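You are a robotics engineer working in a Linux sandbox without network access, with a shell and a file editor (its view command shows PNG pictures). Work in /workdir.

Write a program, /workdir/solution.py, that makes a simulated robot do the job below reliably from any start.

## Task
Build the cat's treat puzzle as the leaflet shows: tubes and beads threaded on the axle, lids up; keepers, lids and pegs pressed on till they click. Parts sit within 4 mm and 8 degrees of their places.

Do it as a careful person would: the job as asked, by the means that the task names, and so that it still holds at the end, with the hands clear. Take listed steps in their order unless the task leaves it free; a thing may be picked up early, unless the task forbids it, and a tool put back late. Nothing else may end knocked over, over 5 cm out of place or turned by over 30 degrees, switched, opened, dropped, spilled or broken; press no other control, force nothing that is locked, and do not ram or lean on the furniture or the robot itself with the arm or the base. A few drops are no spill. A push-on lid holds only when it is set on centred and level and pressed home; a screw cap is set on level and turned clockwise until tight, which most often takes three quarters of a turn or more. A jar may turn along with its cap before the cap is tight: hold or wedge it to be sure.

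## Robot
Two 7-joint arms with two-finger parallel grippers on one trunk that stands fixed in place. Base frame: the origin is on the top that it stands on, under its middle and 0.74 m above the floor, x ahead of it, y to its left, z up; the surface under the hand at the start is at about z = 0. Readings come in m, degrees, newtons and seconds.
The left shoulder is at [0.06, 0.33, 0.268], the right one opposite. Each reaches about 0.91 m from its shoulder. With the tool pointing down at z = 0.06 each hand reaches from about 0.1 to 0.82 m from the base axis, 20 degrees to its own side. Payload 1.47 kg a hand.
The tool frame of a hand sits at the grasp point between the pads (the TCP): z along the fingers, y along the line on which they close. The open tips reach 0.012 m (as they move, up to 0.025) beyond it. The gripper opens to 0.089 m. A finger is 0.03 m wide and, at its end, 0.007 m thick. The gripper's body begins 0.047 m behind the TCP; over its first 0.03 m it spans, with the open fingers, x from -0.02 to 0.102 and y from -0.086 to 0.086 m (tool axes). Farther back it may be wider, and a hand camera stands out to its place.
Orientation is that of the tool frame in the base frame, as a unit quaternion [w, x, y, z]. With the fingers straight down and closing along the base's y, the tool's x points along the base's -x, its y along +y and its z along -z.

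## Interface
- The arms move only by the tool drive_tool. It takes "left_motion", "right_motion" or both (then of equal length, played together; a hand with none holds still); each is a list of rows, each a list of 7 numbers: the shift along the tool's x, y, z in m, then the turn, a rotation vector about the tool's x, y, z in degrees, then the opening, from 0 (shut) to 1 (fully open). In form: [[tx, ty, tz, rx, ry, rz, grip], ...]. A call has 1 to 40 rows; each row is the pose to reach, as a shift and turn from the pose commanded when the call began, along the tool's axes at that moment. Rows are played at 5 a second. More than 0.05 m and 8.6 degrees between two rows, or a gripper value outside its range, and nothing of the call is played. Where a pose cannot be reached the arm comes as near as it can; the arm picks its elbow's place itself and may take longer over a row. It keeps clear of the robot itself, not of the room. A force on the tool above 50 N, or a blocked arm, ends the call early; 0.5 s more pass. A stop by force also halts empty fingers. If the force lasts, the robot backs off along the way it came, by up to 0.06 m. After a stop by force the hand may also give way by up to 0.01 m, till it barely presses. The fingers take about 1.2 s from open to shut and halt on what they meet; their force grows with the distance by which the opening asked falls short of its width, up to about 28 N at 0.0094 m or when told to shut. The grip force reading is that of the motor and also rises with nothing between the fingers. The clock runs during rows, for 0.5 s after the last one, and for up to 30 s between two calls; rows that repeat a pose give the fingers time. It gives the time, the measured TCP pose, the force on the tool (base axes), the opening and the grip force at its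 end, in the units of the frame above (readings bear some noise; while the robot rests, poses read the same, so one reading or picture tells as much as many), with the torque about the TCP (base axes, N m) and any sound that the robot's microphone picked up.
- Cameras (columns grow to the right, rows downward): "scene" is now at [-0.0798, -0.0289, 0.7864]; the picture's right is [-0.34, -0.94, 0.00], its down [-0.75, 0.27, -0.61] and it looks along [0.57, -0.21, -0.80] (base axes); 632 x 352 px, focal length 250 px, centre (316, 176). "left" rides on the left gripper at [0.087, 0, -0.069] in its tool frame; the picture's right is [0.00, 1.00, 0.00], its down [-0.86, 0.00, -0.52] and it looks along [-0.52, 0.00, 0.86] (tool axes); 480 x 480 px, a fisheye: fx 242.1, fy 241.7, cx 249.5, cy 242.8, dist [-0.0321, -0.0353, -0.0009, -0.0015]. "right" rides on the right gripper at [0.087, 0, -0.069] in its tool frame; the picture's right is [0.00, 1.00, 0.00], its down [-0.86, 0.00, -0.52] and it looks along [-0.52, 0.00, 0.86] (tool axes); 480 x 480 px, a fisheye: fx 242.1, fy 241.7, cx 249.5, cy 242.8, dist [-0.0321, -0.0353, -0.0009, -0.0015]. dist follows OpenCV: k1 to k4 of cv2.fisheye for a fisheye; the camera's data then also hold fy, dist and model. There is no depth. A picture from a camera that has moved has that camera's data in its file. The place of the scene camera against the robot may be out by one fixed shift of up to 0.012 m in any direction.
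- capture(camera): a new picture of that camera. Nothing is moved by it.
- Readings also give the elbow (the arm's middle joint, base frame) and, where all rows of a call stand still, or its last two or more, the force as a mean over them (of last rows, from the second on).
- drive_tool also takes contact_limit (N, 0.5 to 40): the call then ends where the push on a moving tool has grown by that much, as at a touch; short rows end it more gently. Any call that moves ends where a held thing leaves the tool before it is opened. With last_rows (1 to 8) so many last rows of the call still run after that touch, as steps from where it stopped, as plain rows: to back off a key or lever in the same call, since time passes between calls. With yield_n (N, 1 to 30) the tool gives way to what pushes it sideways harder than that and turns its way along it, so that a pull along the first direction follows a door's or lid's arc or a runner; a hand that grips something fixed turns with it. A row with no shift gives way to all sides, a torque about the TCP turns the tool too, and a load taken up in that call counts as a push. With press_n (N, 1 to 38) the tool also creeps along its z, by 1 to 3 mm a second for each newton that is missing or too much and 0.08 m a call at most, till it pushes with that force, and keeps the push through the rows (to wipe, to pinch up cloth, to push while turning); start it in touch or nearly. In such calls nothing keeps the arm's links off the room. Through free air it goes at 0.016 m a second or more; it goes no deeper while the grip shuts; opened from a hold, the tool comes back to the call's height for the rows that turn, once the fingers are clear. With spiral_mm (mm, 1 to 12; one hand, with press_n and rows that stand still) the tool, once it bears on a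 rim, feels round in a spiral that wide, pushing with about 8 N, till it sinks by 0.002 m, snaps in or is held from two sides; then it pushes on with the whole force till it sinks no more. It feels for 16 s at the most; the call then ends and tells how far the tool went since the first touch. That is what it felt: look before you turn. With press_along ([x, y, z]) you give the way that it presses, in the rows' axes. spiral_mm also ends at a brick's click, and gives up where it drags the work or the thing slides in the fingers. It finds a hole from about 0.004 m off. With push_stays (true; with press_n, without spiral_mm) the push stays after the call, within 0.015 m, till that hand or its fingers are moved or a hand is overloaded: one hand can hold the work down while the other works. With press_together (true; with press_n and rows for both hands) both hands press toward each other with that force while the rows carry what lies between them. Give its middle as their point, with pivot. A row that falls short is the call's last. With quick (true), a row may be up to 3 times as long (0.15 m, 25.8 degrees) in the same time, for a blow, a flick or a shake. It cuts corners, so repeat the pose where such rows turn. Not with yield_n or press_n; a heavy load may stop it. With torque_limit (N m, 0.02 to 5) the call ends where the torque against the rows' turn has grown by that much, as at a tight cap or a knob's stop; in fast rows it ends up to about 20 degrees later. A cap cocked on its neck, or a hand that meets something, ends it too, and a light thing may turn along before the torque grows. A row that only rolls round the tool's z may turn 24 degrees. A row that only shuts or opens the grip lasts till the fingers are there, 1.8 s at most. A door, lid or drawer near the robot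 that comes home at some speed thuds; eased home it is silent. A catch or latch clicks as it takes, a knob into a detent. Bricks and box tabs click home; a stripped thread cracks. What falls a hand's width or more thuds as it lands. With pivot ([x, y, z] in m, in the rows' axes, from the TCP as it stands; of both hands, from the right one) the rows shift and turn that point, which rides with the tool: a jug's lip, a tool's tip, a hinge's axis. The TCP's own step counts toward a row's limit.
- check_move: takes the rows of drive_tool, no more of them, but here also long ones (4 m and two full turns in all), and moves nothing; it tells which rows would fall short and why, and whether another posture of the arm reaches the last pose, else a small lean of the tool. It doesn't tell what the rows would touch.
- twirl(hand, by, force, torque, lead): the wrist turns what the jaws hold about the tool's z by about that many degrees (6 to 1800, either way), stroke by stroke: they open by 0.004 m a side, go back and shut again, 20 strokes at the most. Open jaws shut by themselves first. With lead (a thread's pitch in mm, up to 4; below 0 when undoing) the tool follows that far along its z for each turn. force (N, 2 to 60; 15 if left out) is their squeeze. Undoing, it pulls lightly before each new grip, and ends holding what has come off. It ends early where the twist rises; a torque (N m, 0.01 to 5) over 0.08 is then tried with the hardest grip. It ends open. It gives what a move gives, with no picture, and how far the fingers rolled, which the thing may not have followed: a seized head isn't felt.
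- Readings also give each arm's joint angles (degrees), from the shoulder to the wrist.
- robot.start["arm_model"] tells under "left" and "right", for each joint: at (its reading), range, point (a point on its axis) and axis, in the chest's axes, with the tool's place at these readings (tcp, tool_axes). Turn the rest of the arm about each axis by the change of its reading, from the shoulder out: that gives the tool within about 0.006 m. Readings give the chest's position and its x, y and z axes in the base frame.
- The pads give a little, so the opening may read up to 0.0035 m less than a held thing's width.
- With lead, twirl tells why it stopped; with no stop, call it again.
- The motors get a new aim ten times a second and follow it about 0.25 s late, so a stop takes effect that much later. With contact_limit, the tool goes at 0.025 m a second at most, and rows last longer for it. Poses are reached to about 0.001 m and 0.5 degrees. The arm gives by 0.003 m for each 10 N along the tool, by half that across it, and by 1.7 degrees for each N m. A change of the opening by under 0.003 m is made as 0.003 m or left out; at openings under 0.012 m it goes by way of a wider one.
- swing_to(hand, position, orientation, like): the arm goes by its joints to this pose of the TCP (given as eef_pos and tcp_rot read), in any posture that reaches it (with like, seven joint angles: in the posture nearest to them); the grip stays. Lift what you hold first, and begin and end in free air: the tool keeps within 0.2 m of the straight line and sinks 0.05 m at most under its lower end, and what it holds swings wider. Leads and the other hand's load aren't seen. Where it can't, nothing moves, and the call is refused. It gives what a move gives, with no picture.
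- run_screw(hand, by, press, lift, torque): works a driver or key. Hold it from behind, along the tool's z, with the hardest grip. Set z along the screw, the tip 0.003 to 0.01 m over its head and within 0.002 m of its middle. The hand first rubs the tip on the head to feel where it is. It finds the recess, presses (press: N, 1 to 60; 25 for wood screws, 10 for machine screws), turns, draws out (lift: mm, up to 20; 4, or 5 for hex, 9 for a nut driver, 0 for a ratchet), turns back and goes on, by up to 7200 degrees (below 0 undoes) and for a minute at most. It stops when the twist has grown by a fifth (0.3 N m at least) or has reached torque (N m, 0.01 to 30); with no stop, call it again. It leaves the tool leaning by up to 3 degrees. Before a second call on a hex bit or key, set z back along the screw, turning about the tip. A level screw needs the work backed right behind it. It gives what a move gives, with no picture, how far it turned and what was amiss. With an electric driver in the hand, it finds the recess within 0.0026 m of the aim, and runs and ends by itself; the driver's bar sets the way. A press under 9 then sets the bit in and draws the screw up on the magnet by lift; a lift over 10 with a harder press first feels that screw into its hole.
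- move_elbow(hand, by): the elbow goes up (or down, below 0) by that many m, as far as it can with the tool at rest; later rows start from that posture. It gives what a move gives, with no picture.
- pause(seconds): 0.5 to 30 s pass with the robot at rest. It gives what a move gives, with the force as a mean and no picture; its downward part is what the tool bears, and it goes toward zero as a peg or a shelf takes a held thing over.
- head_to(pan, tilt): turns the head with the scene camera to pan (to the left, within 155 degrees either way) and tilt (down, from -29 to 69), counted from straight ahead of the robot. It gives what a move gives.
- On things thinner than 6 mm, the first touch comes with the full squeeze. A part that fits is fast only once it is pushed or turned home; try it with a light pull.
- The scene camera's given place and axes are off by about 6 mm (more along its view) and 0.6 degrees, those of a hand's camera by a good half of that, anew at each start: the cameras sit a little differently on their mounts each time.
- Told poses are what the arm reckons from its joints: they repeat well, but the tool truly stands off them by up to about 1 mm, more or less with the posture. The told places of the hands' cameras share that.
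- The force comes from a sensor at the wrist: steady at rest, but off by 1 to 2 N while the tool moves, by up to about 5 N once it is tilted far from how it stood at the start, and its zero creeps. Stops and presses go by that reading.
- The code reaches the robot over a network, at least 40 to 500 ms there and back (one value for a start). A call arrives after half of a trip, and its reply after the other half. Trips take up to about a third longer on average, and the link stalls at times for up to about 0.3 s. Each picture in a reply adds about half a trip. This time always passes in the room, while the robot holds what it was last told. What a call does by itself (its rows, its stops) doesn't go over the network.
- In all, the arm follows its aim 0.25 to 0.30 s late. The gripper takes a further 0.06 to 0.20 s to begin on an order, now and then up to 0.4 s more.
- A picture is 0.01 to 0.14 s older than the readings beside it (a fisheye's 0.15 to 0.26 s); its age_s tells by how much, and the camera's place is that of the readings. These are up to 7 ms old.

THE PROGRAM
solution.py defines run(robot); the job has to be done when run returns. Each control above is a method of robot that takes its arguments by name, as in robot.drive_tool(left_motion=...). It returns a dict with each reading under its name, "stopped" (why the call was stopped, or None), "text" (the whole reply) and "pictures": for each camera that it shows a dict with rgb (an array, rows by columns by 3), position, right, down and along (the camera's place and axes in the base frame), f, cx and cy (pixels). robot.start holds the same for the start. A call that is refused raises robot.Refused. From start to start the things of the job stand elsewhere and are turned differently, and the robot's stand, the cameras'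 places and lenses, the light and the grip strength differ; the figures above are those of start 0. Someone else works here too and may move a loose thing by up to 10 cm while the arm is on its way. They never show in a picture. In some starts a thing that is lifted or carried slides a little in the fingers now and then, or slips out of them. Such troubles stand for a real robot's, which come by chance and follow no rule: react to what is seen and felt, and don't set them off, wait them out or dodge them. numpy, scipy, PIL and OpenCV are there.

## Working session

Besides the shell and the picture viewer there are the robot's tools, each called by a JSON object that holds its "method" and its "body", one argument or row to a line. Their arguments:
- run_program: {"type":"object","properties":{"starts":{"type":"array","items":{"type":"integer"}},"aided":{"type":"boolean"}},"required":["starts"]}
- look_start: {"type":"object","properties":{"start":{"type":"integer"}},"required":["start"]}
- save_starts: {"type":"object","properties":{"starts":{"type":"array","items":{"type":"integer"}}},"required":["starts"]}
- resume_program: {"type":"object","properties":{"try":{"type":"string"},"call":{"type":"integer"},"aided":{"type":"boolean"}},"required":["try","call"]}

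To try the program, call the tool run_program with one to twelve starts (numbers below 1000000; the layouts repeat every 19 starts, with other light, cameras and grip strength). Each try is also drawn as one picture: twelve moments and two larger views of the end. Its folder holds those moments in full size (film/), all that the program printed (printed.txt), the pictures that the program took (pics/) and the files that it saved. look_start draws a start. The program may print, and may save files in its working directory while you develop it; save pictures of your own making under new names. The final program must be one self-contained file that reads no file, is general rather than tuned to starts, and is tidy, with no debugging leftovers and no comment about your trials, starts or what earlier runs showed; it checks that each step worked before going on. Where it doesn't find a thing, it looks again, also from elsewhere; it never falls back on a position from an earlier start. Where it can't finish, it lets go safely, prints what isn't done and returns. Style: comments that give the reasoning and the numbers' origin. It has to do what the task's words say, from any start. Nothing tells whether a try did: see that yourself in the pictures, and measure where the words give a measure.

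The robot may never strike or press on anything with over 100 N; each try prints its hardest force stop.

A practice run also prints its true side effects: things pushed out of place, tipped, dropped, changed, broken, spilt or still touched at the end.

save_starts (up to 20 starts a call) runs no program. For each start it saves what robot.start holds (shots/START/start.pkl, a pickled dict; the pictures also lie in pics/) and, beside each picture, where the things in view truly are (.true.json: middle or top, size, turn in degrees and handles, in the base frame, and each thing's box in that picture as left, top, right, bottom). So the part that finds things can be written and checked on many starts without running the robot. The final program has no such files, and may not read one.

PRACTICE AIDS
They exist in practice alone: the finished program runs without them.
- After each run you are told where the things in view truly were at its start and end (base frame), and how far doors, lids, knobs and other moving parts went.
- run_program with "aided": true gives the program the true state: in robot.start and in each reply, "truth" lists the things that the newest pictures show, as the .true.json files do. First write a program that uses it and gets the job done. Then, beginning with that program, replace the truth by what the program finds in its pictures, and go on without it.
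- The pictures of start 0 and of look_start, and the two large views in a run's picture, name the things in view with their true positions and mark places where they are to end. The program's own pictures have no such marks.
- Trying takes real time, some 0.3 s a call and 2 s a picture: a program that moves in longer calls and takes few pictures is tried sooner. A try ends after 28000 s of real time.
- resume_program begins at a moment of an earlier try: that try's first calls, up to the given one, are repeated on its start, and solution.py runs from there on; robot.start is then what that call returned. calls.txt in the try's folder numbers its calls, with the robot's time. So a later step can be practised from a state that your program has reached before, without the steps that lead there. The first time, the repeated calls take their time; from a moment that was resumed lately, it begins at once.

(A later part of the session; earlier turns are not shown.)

View /workdir/v/a.png

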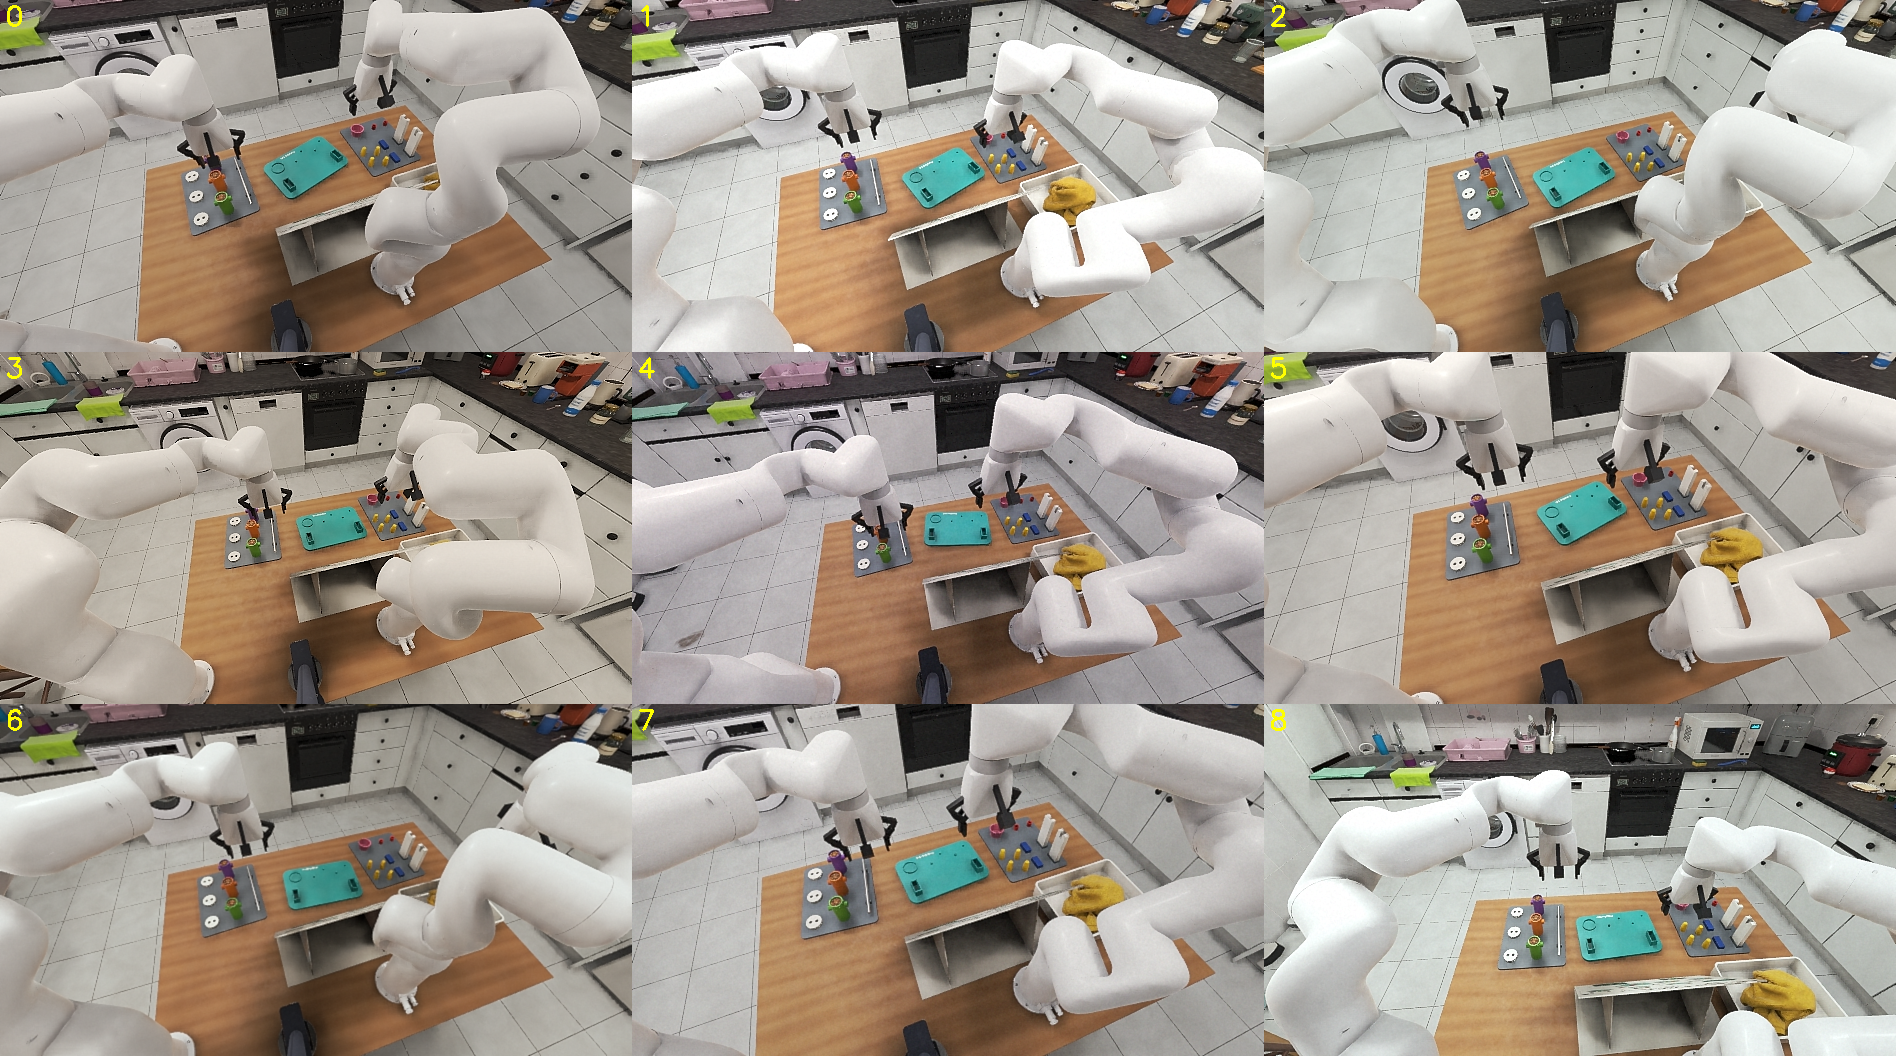

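```bash
mkdir -p /workdir/dev && cd /workdir/dev && cat > lib0.py <<'E'
import numpy as np, cv2, pickle, time
from scipy.spatial.transform import Rotation as Rot
DOWN=np.array([[-1.,0,0],[0,1,0],[0,0,-1]])
def Rz(a): return Rot.from_euler('z',a,degrees=True).as_matrix()
def Ry(a): return Rot.from_euler('y',a,degrees=True).as_matrix()
def Rx(a): return Rot.from_euler('x',a,degrees=True).as_matrix()
def q2R(q): return Rot.from_quat([q[1],q[2],q[3],q[0]]).as_matrix()
def R2q(R):
    q=Rot.from_matrix(R).as_quat(); return [float(q[3]),float(q[0]),float(q[1]),float(q[2])]
class Bot:
    def __init__(s,robot):
        s.r=robot; s.last=dict(robot.start); s.n=0
        s.grip={h:min(1.0,robot.start[h+'_gripper_width']/0.0887) for h in('left','right')}
    def pose(s,h): return np.array(s.last[h+'_eef_pos']),q2R(s.last[h+'_tcp_rot'])
    def upd(s,r):
        s.last.update(r); return r
    def rows(s,h,p,R,step=0.04,turn=8,grip=None):
        p0,R0=s.pose(h)
        d=R0.T@(np.array(p)-p0); rv=Rot.from_matrix(R0.T@R).as_rotvec(degrees=True)
        n=max(1,int(np.ceil(max(np.linalg.norm(d)/step,np.linalg.norm(rv)/turn))))
        g=s.grip[h] if grip is None else grip
        s.grip[h]=g
        return [[*map(float,d*k/n),*map(float,rv*k/n),g] for k in range(1,n+1)]
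    def move(s,h,p,R=None,step=0.04,turn=8,grip=None,hold=1,**kw):
        if R is None: R=s.pose(h)[1]
        rows=s.rows(h,p,R,step,turn,grip); rows+=[rows[-1]]*hold
        r=s.upd(s.r.drive_tool(**{h+'_motion':rows},**kw))
        q,Q=s.pose(h)
        print('move',h,np.round(p,4),'err',np.round((q-p)*1000,1),np.round(Rot.from_matrix(Q@R.T).as_rotvec(degrees=True),1),'F',r[h+'_wrist_force'],'w',r[h+'_gripper_width'],'J',r[h+'_joint angles'],r['stopped'],list(r.get('pictures',{})))
        return r
    def swing(s,h,p,R,**kw):
        r=s.upd(s.r.swing_to(hand=h,position=[float(x) for x in p],orientation=R2q(R),**kw))
        print('swing',h,np.round(p,4),r[h+'_eef_pos'],'J',r[h+'_joint angles'],r['stopped'])
        return r
    def snap(s,cam,name):
        r=s.r.capture(camera=cam)
        pic=r['pictures'][cam]
        pickle.dump({'pic':pic,'truth':r.get('truth'),'state':{k:v for k,v in s.last.items() if k not in('pictures','text')}},open(name+'.pkl','wb'))
        return pic
E
cat > e1.py <<'E'
def run(robot):
    b=Bot(robot)
    print([k for k in dir(robot) if not k.startswith('_')])
    print(robot.start.get('truth'))
    r=b.move('right',[0.50,-0.30,0.30],DOWN)
    print(r['text'])
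    print({k:v for k,v in r.items() if k not in('text','pictures','truth')})
    b.move('left',[0.45,0.25,0.30],DOWN)
    r=robot.capture(camera='right'); print(r['text'], list(r))
    # camera looking at the leaflet: tool pitched back toward the robot
    b.move('right',[0.50,-0.27,0.25],Ry(50)@DOWN); b.snap('right','leaf0')
    b.move('right',[0.50,-0.27,0.20],Ry(80)@DOWN); b.snap('right','leaf1')
    b.snap('scene','scene1')
E
cat lib0.py e1.py > ../solution.py
```

```text
(no output)
```

{"method": "run_program", "body": {
  "starts": [0],
  "aided": true
}}

```text
start 0: the program ran to its end; ended at 8 s after 8 calls; force stops 0; side effects: cz leaflet is still touched; picture: runs/003_start0/film.png
truly, at the start (base frame, m): cat puzzle base middle [0.542, -0.225, 0.021], turned 108.0 degrees; upright middle [0.454, -0.643, 0.072], turned 94.0 degrees; upright middle [0.534, -0.638, 0.072], turned -86.0 degrees; axle middle [0.548, 0.026, 0.023], turned 5.0 degrees; orange treat tube middle [0.541, 0.106, 0.052], turned 95.0 degrees; green treat tube middle [0.442, 0.097, 0.052], turned 95.0 degrees; purple treat tube middle [0.641, 0.115, 0.052], turned 95.0 degrees; spacer bead middle [0.644, -0.64, 0.018], turned 94.0 degrees; spacer bead middle [0.64, -0.581, 0.018], turned 94.0 degrees; paw cup middle [0.635, -0.491, 0.025], turned 94.0 degrees; axle keeper middle [0.45, -0.573, 0.016], turned 94.0 degrees; axle keeper middle [0.529, -0.568, 0.016], turned 94.0 degrees; tube lid middle [0.633, 0.204, 0.015], turned 95.0 degrees; tube lid middle [0.534, 0.196, 0.015], turned 95.0 degrees; tube lid middle [0.434, 0.187, 0.015], turned 95.0 degrees; maze peg middle [0.436, -0.519, 0.03], turned 94.0 degrees
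truly, at the end (base frame, m): cat puzzle base middle [0.542, -0.225, 0.021], turned 108.0 degrees; upright middle [0.454, -0.643, 0.072], turned 94.0 degrees; upright middle [0.534, -0.638, 0.072], turned -86.0 degrees; axle middle [0.548, 0.026, 0.023], turned 5.0 degrees; orange treat tube middle [0.541, 0.106, 0.052], turned 95.0 degrees; green treat tube middle [0.442, 0.097, 0.052], turned 95.0 degrees; purple treat tube middle [0.641, 0.115, 0.052], turned 95.0 degrees; spacer bead middle [0.644, -0.64, 0.018], turned 94.0 degrees; spacer bead middle [0.64, -0.581, 0.018], turned 94.0 degrees; paw cup middle [0.635, -0.491, 0.025], turned 94.0 degrees; axle keeper middle [0.45, -0.573, 0.016], turned 94.0 degrees; axle keeper middle [0.529, -0.568, 0.016], turned 94.0 degrees; tube lid middle [0.633, 0.204, 0.015], turned 95.0 degrees; tube lid middle [0.534, 0.196, 0.015], turned 95.0 degrees; tube lid middle [0.434, 0.187, 0.015], turned 95.0 degrees; maze peg middle [0.436, -0.519, 0.03], turned 94.0 degrees
ht [ 0.5 -0.3  0.3] err [ 0.   0.1 -0.2] [ 0.   0.1 -0.1] F [0.0, -0.2, -0.3] w 0.0887 J [-53.8, -12.7, 52.4, 112.9, 10.3, 75.2, 175.4] None []
time: 1.5
left_eef_pos: [0.4591, 0.0532, 0.2463]
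left_tcp_rot: [0.0, 0.001, 1.0, 0.001]
left_wrist_force: [-0.1, -0.1, -0.1]
left_moment: [0.01, -0.02, 0.0]
left_gripper_width: 0.0887
left_gripper_force: 0.1
left_joint angles: [29.0, 2.5, 6.0, 111.0, -0.4, 66.6, -145.1]
left_elbow: [0.1141, 0.2939, 0.5589]
right_eef_pos: [0.5, -0.2999, 0.2998]
right_tcp_rot: [-0.001, 0.001, 1.0, 0.0]
right_wrist_force: [0.0, -0.2, -0.3]
right_moment: [0.03, -0.01, 0.0]
right_gripper_width: 0.0887
right_gripper_force: 0.0
right_joint angles: [-53.8, -12.7, 52.4, 112.9, 10.3, 75.2, 175.4]
right_elbow: [0.0739, -0.2792, 0.5609]
right joints allow a turn about the tool's z of: [40.0, -350.0]
chest position: [0.0, 0.0, 0.2679]
chest axes: [[1.0, 0.0001, 0.0], [-0.0001, 1.0, 0.0], [0.0, 0.0, 1.0]]
head pan, tilt: [-19.8, 52.7]
{'stopped': None, 'time': 1.5, 'left_eef_pos': [0.4591, 0.0532, 0.2463], 'left_tcp_rot': [0.0, 0.001, 1.0, 0.001], 'left_wrist_force': [-0.1, -0.1, -0.1], 'left_moment': [0.01, -0.02, 0.0], 'left_gripper_width': 0.0887, 'left_gripper_force': 0.1, 'left_joint angles': [29.0, 2.5, 6.0, 111.0, -0.4, 66.6, -145.1], 'left_elbow': [0.1141, 0.2939, 0.5589], 'right_eef_pos': [0.5, -0.2999, 0.2998], 'right_tcp_rot': [-0.001, 0.001, 1.0, 0.0], 'right_wrist_force': [0.0, -0.2, -0.3], 'right_moment': [0.03, -0.01, 0.0], 'right_gripper_width': 0.0887, 'right_gripper_force': 0.0, 'right_joint angles': [-53.8, -12.7, 52.4, 112.9, 10.3, 75.2, 175.4], 'right_elbow': [0.0739, -0.2792, 0.5609], "right joints allow a turn about the tool's z of": [40.0, -350.0], 'chest position': [0.0, 0.0, 0.2679], 'chest axes': [[1.0, 0.0001, 0.0], [-0.0001, 1.0, 0.0], [0.0, 0.0, 1.0]], 'head pan, tilt': [-19.8, 52.7]}
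move left [0.45 0.25 0.3 ] err [-0.1  0.6  0.3] [ 0.1  0.  -0.1] F [0.0, -0.2, -0.5] w 0.0887 J [18.8, -15.8, -6.3, 121.2, -1.9, 74.6, -166.9] None []
taken ['stopped', 'text', 'taken', 'truth', 'pictures']
move right [ 0.5  -0.27  0.25] err [ 0.2 -0.8 -0.3] [-0.1 -0.1  0. ] F [0.7, 1.0, 0.0] w 0.0887 J [-146.1, -53.9, 120.9, 57.3, 30.2, 136.6, 161.9] None []
move right [ 0.5  -0.27  0.2 ] err [ 1.   1.  47.9] [  0.1 -26.5   0.3] F [0.6, 0.8, 0.2] w 0.0887 J [-149.9, -57.4, 122.8, 50.7, 31.1, 141.5, 162.6] stopped in row 3 (right hand): the arm was blocked (upper arm on something outside); the commanded pose is now the measured one []
```

```bash
cd /workdir; ls -R runs/003_start0; cat runs/003_start0/calls.txt | cut -c1-300; head -c 3000 runs/003_start0/printed.txt
```

```text
runs/003_start0:
calls.txt
film
film.png
leaf0.pkl
leaf1.pkl
pics
printed.txt
scene1.pkl
solution.py

runs/003_start0/film:
00_0s.png
01_0s.png
02_6s.png
03_6s.png
04_6s.png
05_6s.png
06_8s.png
07_8s.png
08_8s.png
09_8s.png
10_8s.png
11_8s.png

runs/003_start0/pics:
000_left.json
000_left.png
000_right.json
000_right.png
000_scene.json
000_scene.png
003_right.json
003_right.png
006_right.json
006_right.png
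008_right.json
008_right.png
009_scene.json
009_scene.png
1 1.5 s drive_tool
2 3.6 s drive_tool
3 3.7 s capture
4 6.2 s drive_tool
5 6.3 s capture
6 7.5 s drive_tool
7 7.6 s capture
8 7.9 s capture
['Refused', 'start']
[{'name': 'cat puzzle base', 'centre': [0.542, -0.225, 0.021], 'size': [0.3, 0.2, 0.041], 'yaw': 108.0, 'tilt': 0, 'foot_top_z': [0.0, 0.041]}, {'name': 'upright', 'centre': [0.454, -0.643, 0.072], 'size': [0.016, 0.04, 0.128], 'yaw': 94.0, 'tilt': 0, 'foot_top_z': [0.008, 0.136]}, {'name': 'upright', 'centre': [0.534, -0.638, 0.072], 'size': [0.016, 0.04, 0.128], 'yaw': -86.0, 'tilt': 0, 'foot_top_z': [0.008, 0.136]}, {'name': 'axle', 'centre': [0.548, 0.026, 0.023], 'size': [0.235, 0.01, 0.01], 'yaw': 5.0, 'tilt': 0, 'foot_top_z': [0.018, 0.028]}, {'name': 'orange treat tube', 'centre': [0.541, 0.106, 0.052], 'size': [0.056, 0.04, 0.088], 'yaw': 95.0, 'tilt': 0, 'foot_top_z': [0.008, 0.096]}, {'name': 'green treat tube', 'centre': [0.442, 0.097, 0.052], 'size': [0.056, 0.04, 0.088], 'yaw': 95.0, 'tilt': 0, 'foot_top_z': [0.008, 0.096]}, {'name': 'purple treat tube', 'centre': [0.641, 0.115, 0.052], 'size': [0.056, 0.04, 0.088], 'yaw': 95.0, 'tilt': 0, 'foot_top_z': [0.008, 0.096]}, {'name': 'spacer bead', 'centre': [0.644, -0.64, 0.018], 'size': [0.019, 0.018, 0.019], 'yaw': 94.0, 'tilt': 0, 'foot_top_z': [0.008, 0.027]}, {'name': 'spacer bead', 'centre': [0.64, -0.581, 0.018], 'size': [0.019, 0.018, 0.019], 'yaw': 94.0, 'tilt': 0, 'foot_top_z': [0.008, 0.027]}, {'name': 'paw cup', 'centre': [0.635, -0.491, 0.025], 'size': [0.056, 0.055, 0.034], 'yaw': 94.0, 'tilt': 0, 'foot_top_z': [0.008, 0.042]}, {'name': 'axle keeper', 'centre': [0.45, -0.573, 0.016], 'size': [0.023, 0.047, 0.015], 'yaw': 94.0, 'tilt': 0, 'foot_top_z': [0.008, 0.023]}, {'name': 'axle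 keeper', 'centre': [0.529, -0.568, 0.016], 'size': [0.023, 0.047, 0.015], 'yaw': 94.0, 'tilt': 0, 'foot_top_z': [0.008, 0.023]}, {'name': 'tube lid', 'centre': [0.633, 0.204, 0.015], 'size': [0.046, 0.045, 0.013], 'yaw': 95.0, 'tilt': 0, 'foot_top_z': [0.008, 0.021]}, {'name': 'tube lid', 'centre': [0.534, 0.196, 0.015], 'size': [0.046, 0.045, 0.013], 'yaw': 95.0, 'tilt': 0, 'foot_top_z': [0.008, 0.021]}, {'name': 'tube lid', 'centre': [0.434, 0.187, 0.015], 'size': [0.046, 0.045, 0.013], 'yaw': 95.0, 'tilt': 0, 'foot_top_z': [0.008, 0.021]}, {'name': 'maze peg', 'centre': [0.436, -0.519, 0.03], 'size': [0.021, 0.021, 0.044], 'yaw': 94.0, 'tilt': 0, 'foot_top_z': [0.008, 0.052]}]
move right [ 0.5 -0.3  0.3] err [ 0.   0.1 -0.2] [ 0.   0.1 -0.1] F [0.0, -0.2, -0.3] w 0.0887 J [-53.8, -12.7, 52.4, 112.9, 10.3, 75.2, 175.4] None []
time: 1.5
left_eef_pos: [0.4591, 0.0532, 0.2463]
left_tcp_rot: [0.0, 0.001, 1.0, 0.001]
left_wrist_force: [-0.1, -0.1, -0.1]
left_moment: [0.01, -0.02, 0.0]
left_gripper_width: 0.0887
left_gripper_force: 0.1
left_joint angles: [29.0, 2.5, 6.0, 111.0, -0.4, 66.6, -145.1]
left_elbow: [0.1141, 0.2939, 0.5589]
right_eef_pos: [0.5, -0.2999, 0.2998]
right_tcp_rot: [-0.001, 0.001, 1.0, 0.0]
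right_wrist_force: [0.0, -0.2, -0.3]
right_moment: [0.03, -0.01, 0.0]
right_gripper_width: 0.0887
right_gripper_force: 0.0
right_joint angles: [-53.8, -12.7, 52.4, 112.
```

View /workdir/runs/003_start0/film.png

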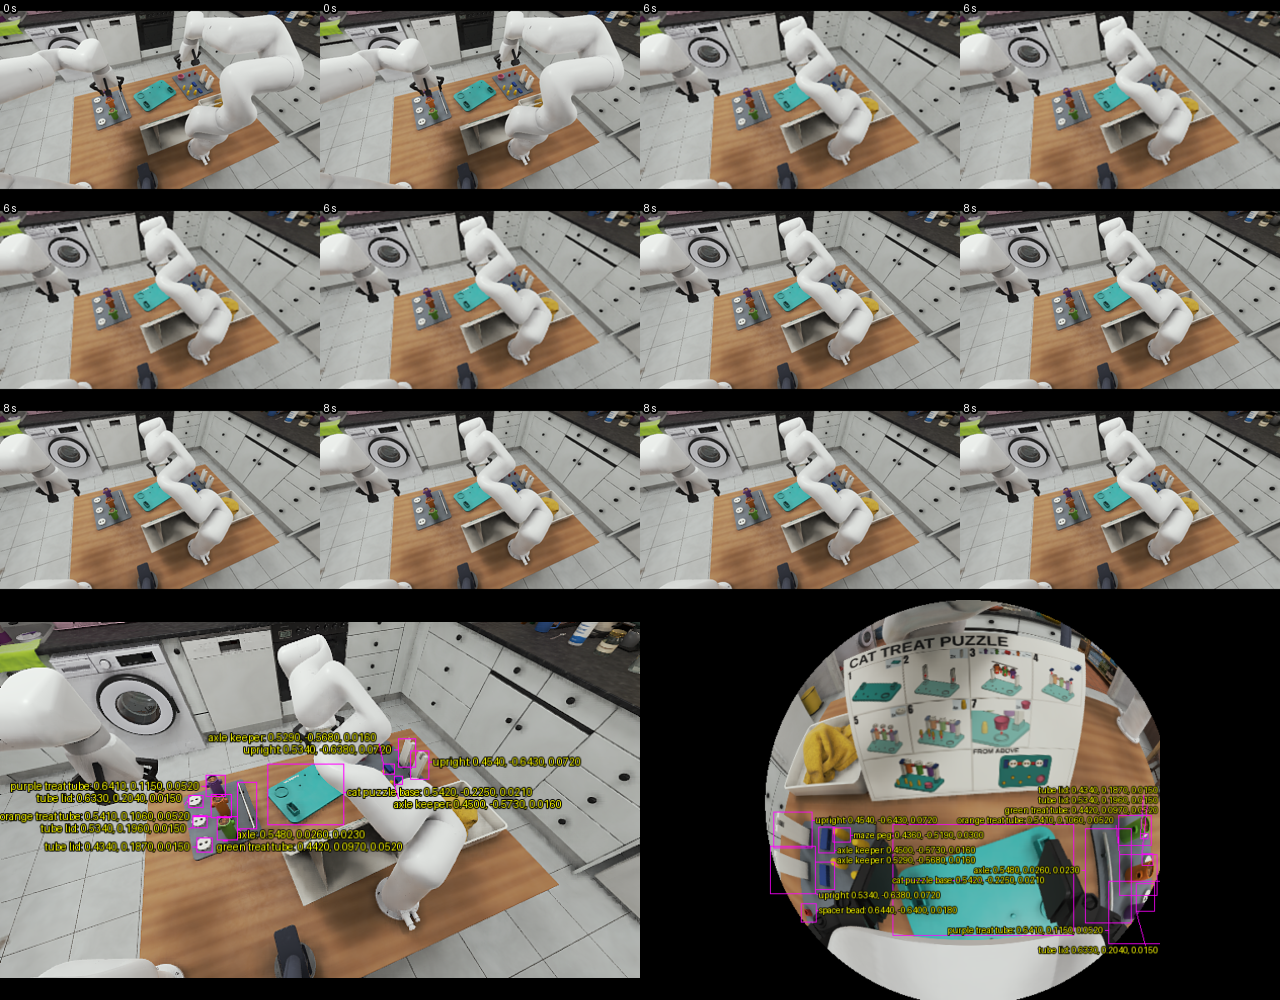

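```bash
cd /workdir; mkdir -p v; python3 - <<'E'
import cv2
im=cv2.imread('runs/003_start0/pics/008_right.png')
cv2.imwrite('v/a.png',cv2.resize(im[20:260,80:400],None,fx=5,fy=5,interpolation=cv2.INTER_CUBIC))
E
```

```text
(no output)
```

View /workdir/v/a.png

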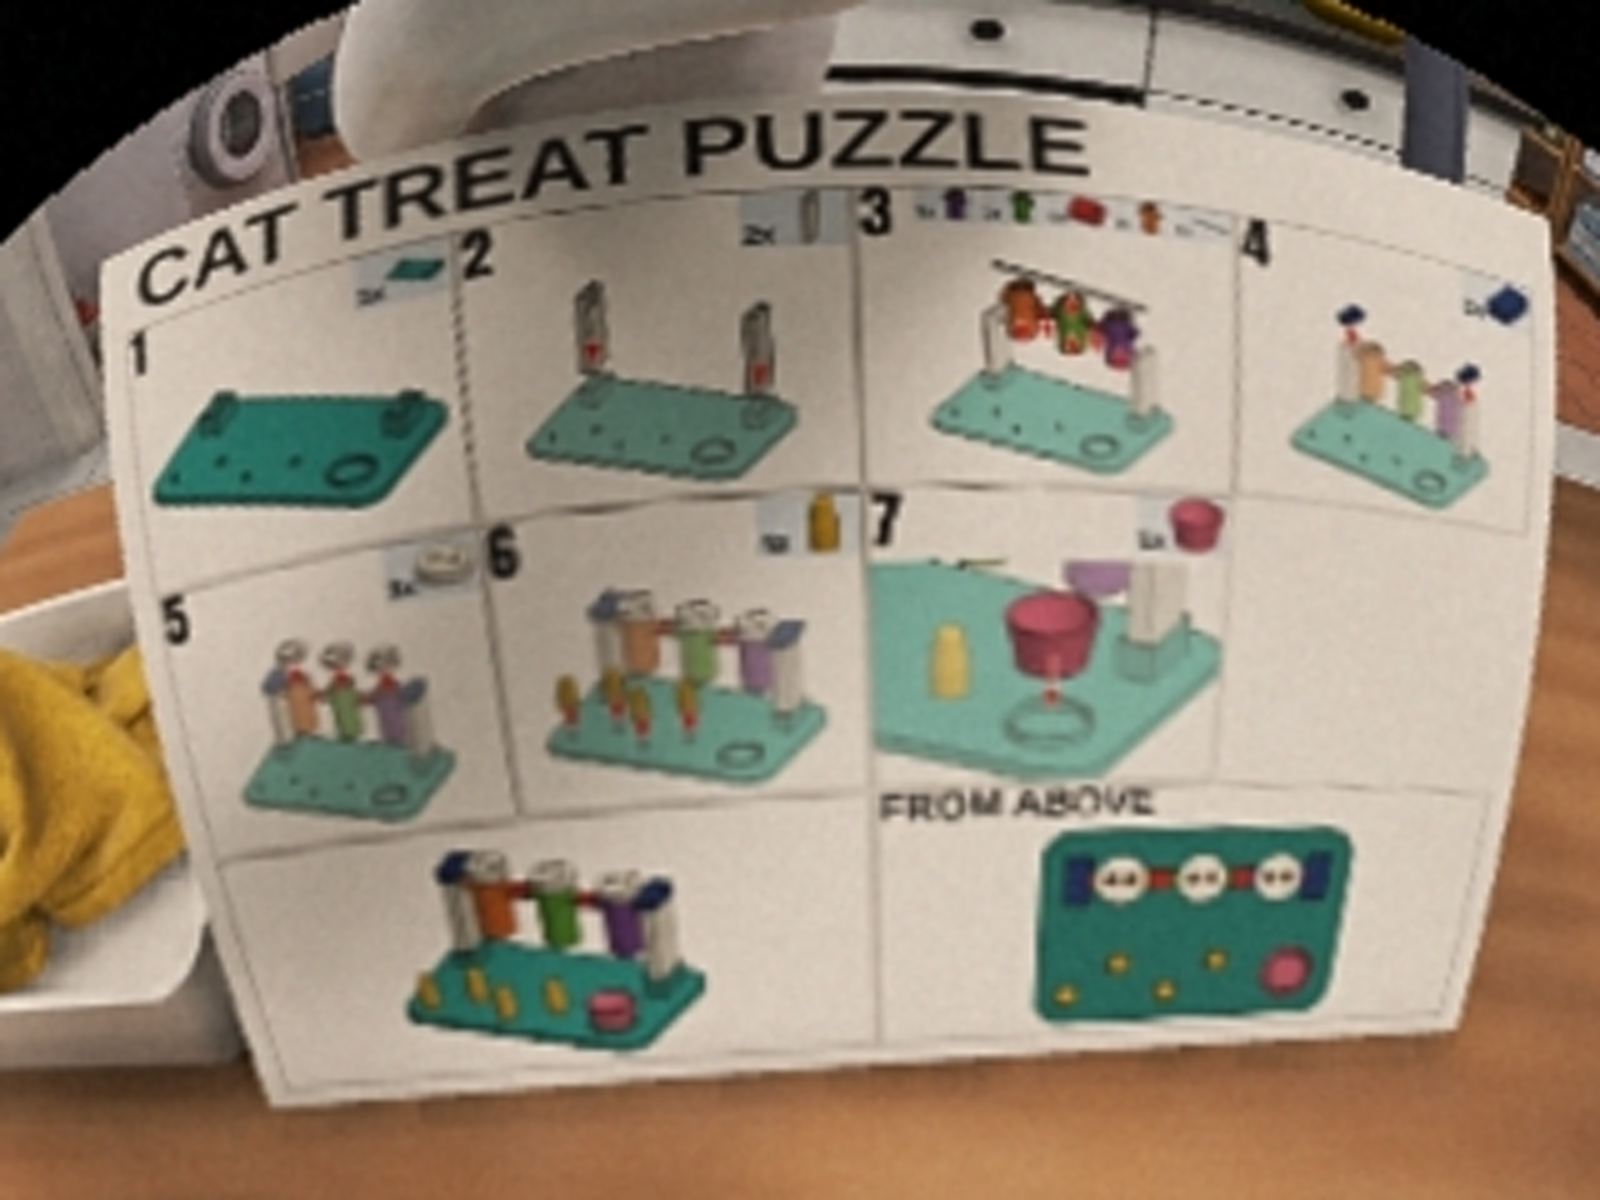

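```bash
cd /workdir/dev && cat > kin.py <<'E'
class Arm:
    def __init__(s,m,chest=(0,0,0.268)):
        s.at=np.array(m['at']); s.pt=np.array(m['point'])+chest; s.ax=np.array(m['axis']); s.ax/=np.linalg.norm(s.ax,axis=1)[:,None]
        s.tcp=np.array(m['tcp'])+chest; s.R=np.array(m['tool_axes']).T; s.rng=np.array(m['range'])
        u,_,v=np.linalg.svd(s.R); s.R=u@v
    def fk(s,q):
        Rs=Rot.from_rotvec(s.ax*np.radians(np.array(q)-s.at)[:,None]).as_matrix()
        R=np.eye(3); t=np.zeros(3); P=[];A=[]
        for i in range(7):
            P.append(R@s.pt[i]+t); A.append(R@s.ax[i])
            t=t+R@(s.pt[i]-Rs[i]@s.pt[i]); R=R@Rs[i]
        return R@s.tcp+t,R@s.R,np.array(P),np.array(A)
    def ik(s,p,R,q0,j3=0.0,w=0.02):
        q=np.array(q0,float)
        for it in range(100):
            t,Q,P,A=s.fk(q)
            e=np.r_[p-t,0.3*Rot.from_matrix(R@Q.T).as_rotvec()]
            J=np.r_[np.cross(A,t-P).T,0.3*A.T]
            Ji=J.T@np.linalg.inv(J@J.T+1e-4*np.eye(6))
            g=np.zeros(7); g[2]=np.radians(j3-q[2])*0.5
            dq=Ji@e+(np.eye(7)-np.linalg.pinv(J)@J)@g
            m=np.abs(dq).max()
            q=np.clip(q+np.degrees(dq)*min(1,0.3/max(m,1e-9)),s.rng[:,0],s.rng[:,1])
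            if m<1e-4: break
        return q,np.linalg.norm(e)
E
cat lib0.py kin.py > /tmp/t.py; cat >> /tmp/t.py <<'E'
d=pickle.load(open('/workdir/shots/0/start.pkl','rb'))
np.set_printoptions(precision=3,suppress=True,linewidth=150)
for h in('left','right'):
    a=Arm(d['arm_model'][h])
    t,Q,P,A=a.fk([0]*7); print(h,t,Q,P,A,sep='\n')
    for p in ([.5,-.22,.05],[.65,-.22,.05],[.44,-.64,.05],[.64,-.64,.03],[.68,.2,.03],[.44,.1,.03],[.5,-.22,.3]):
        for yaw in (180,):
            q,e=a.ik(np.array(p),Rz(yaw)@DOWN,[0,10,0,90,0,80,0]); print(p,yaw,q.round(0),round(e,4),a.fk(q)[2][3])
E
python3 /tmp/t.py
python3 - <<'E'
import pickle,numpy as np,cv2
ims=[]
for s in range(19):
    d=pickle.load(open(f'/workdir/shots/{s}/start.pkl','rb'))
    im=d['pictures']['right']['rgb'][:240,100:,::-1].copy()
    cv2.putText(im,str(s),(5,25),0,0.9,(0,255,255),2)
    ims.append(im)
ims.append(ims[0]*0)
cv2.imwrite('/workdir/v/a.png',np.vstack([np.hstack(ims[i*5:i*5+5]) for i in range(4)]))
E
```

```text
left
[-0.041  0.33   1.15 ]
[[-1.  0.  0.]
 [-0. -1.  0.]
 [ 0.  0.  1.]]
[[ 0.06   0.33   0.268]
 [ 0.06   0.33   0.268]
 [ 0.06   0.33   0.561]
 [ 0.112  0.33   0.561]
 [ 0.035  0.33   0.903]
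 [ 0.035  0.33   0.903]
 [-0.041  0.33   1.   ]]
[[ 0.  0. -1.]
 [-0.  1.  0.]
 [-0.  0. -1.]
 [-0.  1. -0.]
 [ 0. -0. -1.]
 [-0.  1. -0.]
 [-0. -0. -1.]]
[0.5, -0.22, 0.05] 180 [51. 62.  0. 51. -0. 67. 51.] 0.0 [0.237 0.109 0.361]
[0.65, -0.22, 0.05] 180 [43. 79. -0. 21.  0. 76. 43.] 0.0732 [0.278 0.127 0.271]
[0.44, -0.64, 0.05] 180 [69. 72. -0. 37. -0. 59. 69.] 0.2752 [0.168 0.056 0.31 ]
[0.64, -0.64, 0.03] 180 [59. 83. -0. 19. -0. 65. 59.] 0.3628 [0.214 0.075 0.253]
[0.68, 0.2, 0.03] 180 [12. 45.  0. 85. -0. 50. 12.] 0.0 [0.3   0.28  0.437]
[0.44, 0.1, 0.03] 180 [ 31.  16.   0. 134.  -0.  30.  31.] 0.0 [0.172 0.262 0.535]
[0.5, -0.22, 0.3] 180 [51. 51. -0. 32.  0. 96. 51.] 0.0354 [0.223 0.126 0.411]
right
[-0.041 -0.33   1.15 ]
[[-1. -0. -0.]
 [ 0. -1. -0.]
 [-0. -0.  1.]]
[[ 0.06  -0.33   0.268]
 [ 0.06  -0.33   0.268]
 [ 0.06  -0.33   0.561]
 [ 0.112 -0.33   0.561]
 [ 0.035 -0.33   0.904]
 [ 0.035 -0.33   0.904]
 [-0.041 -0.33   1.   ]]
[[ 0.  0.  1.]
 [ 0.  1.  0.]
 [ 0.  0.  1.]
 [ 0.  1. -0.]
 [ 0.  0.  1.]
 [ 0.  1. -0.]
 [-0. -0.  1.]]
[0.5, -0.22, 0.05] 180 [ 14.  14.   0. 132.   0.  34.  14.] 0.0 [ 0.18  -0.3    0.539]
[0.65, -0.22, 0.05] 180 [11. 37.  0. 95. -0. 48. 11.] 0.0 [ 0.275 -0.29   0.47 ]
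[0.44, -0.64, 0.05] 180 [-39.  20.  -0. 124.   0.  36. -39.] 0.0 [ 0.175 -0.424  0.526]
[0.64, -0.64, 0.03] 180 [-28.  50.  -0.  76.   0.  54. -28.] 0.0 [ 0.288 -0.452  0.415]
[0.68, 0.2, 0.03] 180 [41. 82. -0. 18.  0. 77. 41.] 0.0828 [ 0.286 -0.137  0.257]
[0.44, 0.1, 0.03] 180 [ 49.  35.   0. 103.  -0.  42.  49.] 0.0 [ 0.199 -0.172  0.479]
[0.5, -0.22, 0.3] 180 [ 14.  -5.   0. 111.   0.  74.  14.] 0.0 [ 0.086 -0.324  0.564]
```

View /workdir/v/a.png

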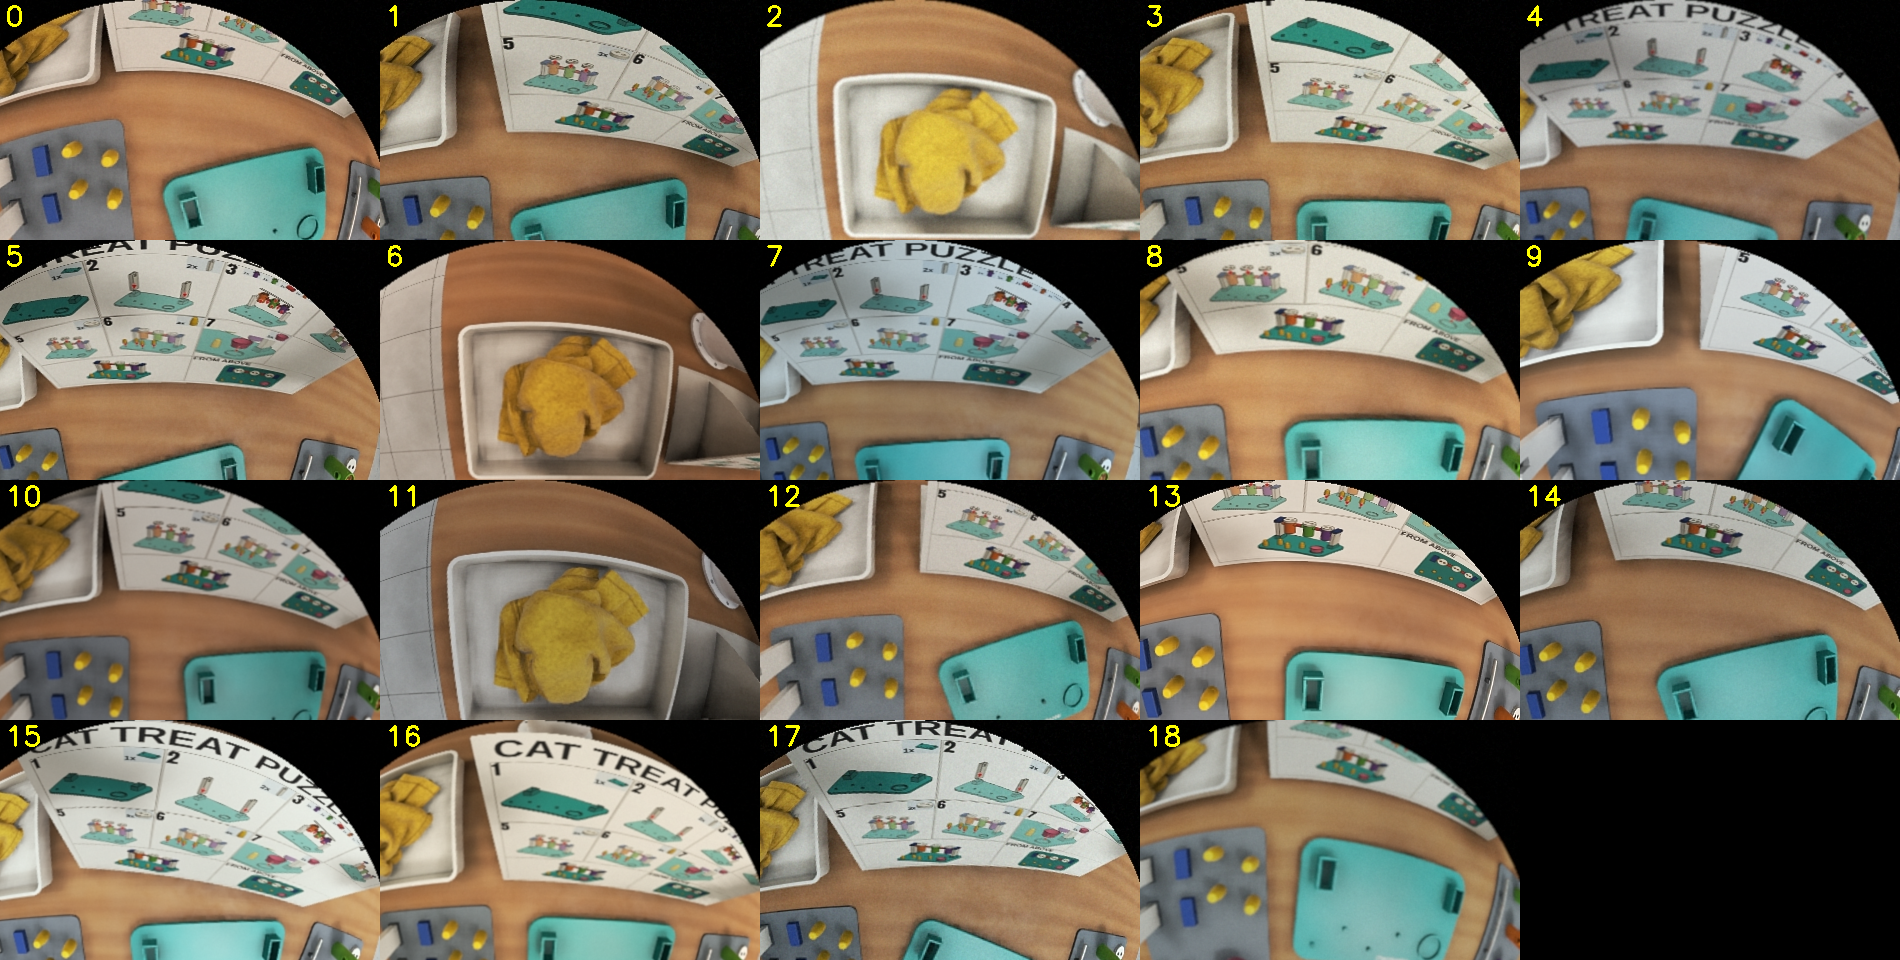

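```bash
cd /workdir/dev && cat > e2.py <<'E'
CAMP=np.array([0.087,0,-0.069]); CAMA=np.array([-0.52,0,0.855])
def run(robot):
    b=Bot(robot)
    arms={h:Arm(robot.start['arm_model'][h]) for h in('left','right')}
    def sw(h,p,R):
        q,e=arms[h].ik(np.array(p),R,[0,10,0,90,0,80,0])
        b.swing(h,p,R,like=[float(x) for x in q])
    F=Rz(180)@DOWN
    sw('left',[0.45,0.12,0.28],F)
    sw('right',[0.47,-0.45,0.28],F)
    def look(h,name,tgt,dist,yaw,pitch):
        R=Rz(yaw)@Ry(pitch)@F
        p=np.array(tgt)-R@CAMA*dist-R@CAMP
        b.move(h,p,R); b.snap(h,name)
    look('right','r0',[0.53,-0.57,0.02],0.27,0,-20)
    look('right','upr_top',[0.50,-0.64,0.136],0.16,0,0)
    look('right','upr_in',[0.49,-0.64,0.12],0.17,90,10)
    look('right','upr_out',[0.49,-0.64,0.12],0.17,-90,10)
    b.move('right',[0.6,-0.55,0.22],F)
    look('right','bead',[0.64,-0.58,0.02],0.15,0,0)
    look('right','bead2',[0.64,-0.58,0.02],0.15,70,0)
    look('right','peg',[0.48,-0.51,0.02],0.18,70,0)
    b.move('right',[0.5,-0.4,0.2],F)
    look('right','base0',[0.54,-0.225,0.02],0.27,0,-20)
    look('right','base1',[0.52,-0.33,0.02],0.17,0,-10)
    look('right','base2',[0.52,-0.13,0.02],0.17,0,-10)
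    b.move('right',[0.5,-0.4,0.25],F)
    look('left','l0',[0.54,0.11,0.02],0.30,0,-20)
    look('left','tube1',[0.54,0.106,0.08],0.17,0,0)
    look('left','tube2',[0.54,0.106,0.07],0.18,90,25)
    look('left','lid',[0.534,0.196,0.015],0.15,0,0)
    b.move('left',[0.5,0.15,0.2],F)
    look('left','axle',[0.548,0.026,0.02],0.17,0,0)
E
cat lib0.py kin.py e2.py > ../solution.py
```

```text
(no output)
```

{"method": "run_program", "body": {
  "starts": [0]
}}

```text
start 0: the program ran to its end; ended at 56 s after 36 calls; force stops 0; side effects: none; picture: runs/004_start0/film.png
truly, at the start (base frame, m): cat puzzle base middle [0.542, -0.225, 0.021], turned 108.0 degrees; upright middle [0.454, -0.643, 0.072], turned 94.0 degrees; upright middle [0.534, -0.638, 0.072], turned -86.0 degrees; axle middle [0.548, 0.026, 0.023], turned 5.0 degrees; orange treat tube middle [0.541, 0.106, 0.052], turned 95.0 degrees; green treat tube middle [0.442, 0.097, 0.052], turned 95.0 degrees; purple treat tube middle [0.641, 0.115, 0.052], turned 95.0 degrees; spacer bead middle [0.644, -0.64, 0.018], turned 94.0 degrees; spacer bead middle [0.64, -0.581, 0.018], turned 94.0 degrees; paw cup middle [0.635, -0.491, 0.025], turned 94.0 degrees; axle keeper middle [0.45, -0.573, 0.016], turned 94.0 degrees; axle keeper middle [0.529, -0.568, 0.016], turned 94.0 degrees; tube lid middle [0.633, 0.204, 0.015], turned 95.0 degrees; tube lid middle [0.534, 0.196, 0.015], turned 95.0 degrees; tube lid middle [0.434, 0.187, 0.015], turned 95.0 degrees; maze peg middle [0.436, -0.519, 0.03], turned 94.0 degrees
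truly, at the end (base frame, m): cat puzzle base middle [0.542, -0.225, 0.021], turned 108.0 degrees; upright middle [0.454, -0.643, 0.072], turned 94.0 degrees; upright middle [0.532, -0.58, 0.031], turned -74.0 degrees; axle middle [0.548, 0.026, 0.023], turned 5.0 degrees; orange treat tube middle [0.485, 0.116, 0.028], turned 35.0 degrees; green treat tube middle [0.44, 0.096, 0.052], turned 94.0 degrees; purple treat tube middle [0.641, 0.114, 0.052], turned 95.0 degrees; spacer bead middle [0.644, -0.64, 0.018], turned 94.0 degrees; spacer bead middle [0.64, -0.581, 0.018], turned 94.0 degrees; paw cup middle [0.635, -0.491, 0.025], turned 94.0 degrees; axle keeper middle [0.45, -0.573, 0.016], turned 94.0 degrees; axle keeper middle [0.529, -0.573, 0.016], turned 105.0 degrees; tube lid middle [0.633, 0.204, 0.015], turned 95.0 degrees; tube lid middle [0.534, 0.196, 0.015], turned 95.0 degrees; tube lid middle [0.434, 0.187, 0.015], turned 95.0 degrees; maze peg middle [0.436, -0.519, 0.03], turned 94.0 degrees
 [ 0.49   -0.6546  0.1949] err [-0.2 14.1 -0.1] [  0.2  -0.1 -85.6] F [0.2, 0.0, -0.2] w 0.0887 J [-97.3, 98.3, 119.1, 108.4, -89.8, 110.0, -175.5] None []
move right [ 0.6  -0.55  0.22] err [-110.1  -90.1  -24.8] [  15.6    0.7 -174.9] F [0.1, 0.0, -0.1] w 0.0887 J [-97.3, 98.2, 119.1, 108.5, -89.8, 110.0, -175.4] None []
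move right [ 0.631  -0.58    0.0792] err [-141.1  -60.1  116. ] [  15.6    0.7 -174.9] F [0.2, 0.1, -0.2] w 0.0887 J [-97.3, 98.2, 119.1, 108.5, -89.8, 110.0, -175.4] None []
move right [ 0.6369 -0.5885  0.0792] err [-0.  -0.4 -0.3] [-0.2  0.3  0. ] F [-0.2, 0.2, 0.4] w 0.0887 J [-66.5, 97.9, 108.6, 78.7, -102.1, 106.8, -60.9] None []
move right [ 0.4823 -0.5038  0.1049] err [-0.3 -0.2 -1.2] [ 0.  -0.4  0. ] F [0.0, 0.3, 0.0] w 0.0887 J [-93.7, 98.9, 106.7, 123.0, -88.7, 108.5, -41.8] None []
move right [ 0.5 -0.4  0.2] err [0.6 0.4 0.5] [-0.1  0.  -0.2] F [0.1, 0.3, -0.2] w 0.0887 J [-79.5, 85.2, 114.6, 117.8, -73.7, 109.3, 42.2] None []
move right [ 0.5348 -0.225   0.1904] err [-0.   0.2  0.2] [0.1 0.3 0.2] F [-0.1, -0.3, 0.1] w 0.0887 J [-64.7, 84.4, 111.0, 129.4, -90.2, 94.2, 64.9] None []
move right [ 0.5081 -0.33    0.0954] err [-0.3 -0.2 -0.3] [ 0.1 -0.1  0. ] F [-0.2, 0.4, 0.2] w 0.0887 J [-81.5, 92.6, 100.9, 134.2, -92.2, 93.4, 52.0] None []
move right [ 0.5081 -0.13    0.0954] err [ 0.8  0.7 -0.1] [ 0.  -0.1 -0.2] F [0.0, 0.1, 0.5] w 0.0887 J [-48.5, 87.5, 99.1, 124.4, -92.6, 93.7, 75.7] None []
move right [ 0.5  -0.4   0.25] err [ 0.2 -0.7  0.6] [0.1 0.1 0.1] F [0.1, 0.4, 0.0] w 0.0887 J [-76.0, 83.4, 120.7, 112.0, -70.7, 115.2, 42.1] None []
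move left [0.5407 0.11   0.2198] err [-0.3  0.4 -0.9] [ 0.1  0.2 -0.1] F [-0.2, 1.8, 0.6] w 0.0887 J [20.0, 0.6, 7.1, 123.8, -14.4, 38.7, 37.0] None []
move left [0.5414 0.106  0.1564] err [ 0.4 -0.1  0.2] [-0.1 -0.1  0. ] F [0.0, 0.1, -0.5] w 0.0887 J [23.1, 15.7, 2.0, 109.3, -0.6, 54.9, 25.3] None []
move left [0.54   0.1479 0.1442] err [-0.5  0.6 -0.1] [-0.  0.  0.] F [0.3, 1.7, -0.6] w 0.0887 J [16.8, 11.2, -4.4, 120.7, 35.0, 48.0, 78.7] None []
move left [0.525  0.196  0.0742] err [ 0.5 -0.1  0.4] [0.1 0.2 0. ] F [0.1, -0.1, -0.2] w 0.0887 J [16.8, 15.9, -0.7, 124.3, 0.3, 40.0, 15.9] None []
move left [0.5  0.15 0.2 ] err [-0.8 -0.9 -0.1] [ 0.1 -0.1  0.2] F [0.0, 0.0, -0.4] w 0.0887 J [20.4, 2.7, 2.1, 118.6, -0.2, 58.7, 22.8] None []
move left [0.5494 0.026  0.0963] err [-0.   0.   0.4] [-0.1 -0.2 -0.1] F [0.2, 0.4, -0.8] w 0.0887 J [27.4, 28.5, 5.2, 101.1, -3.3, 50.4, 33.9] None []
```

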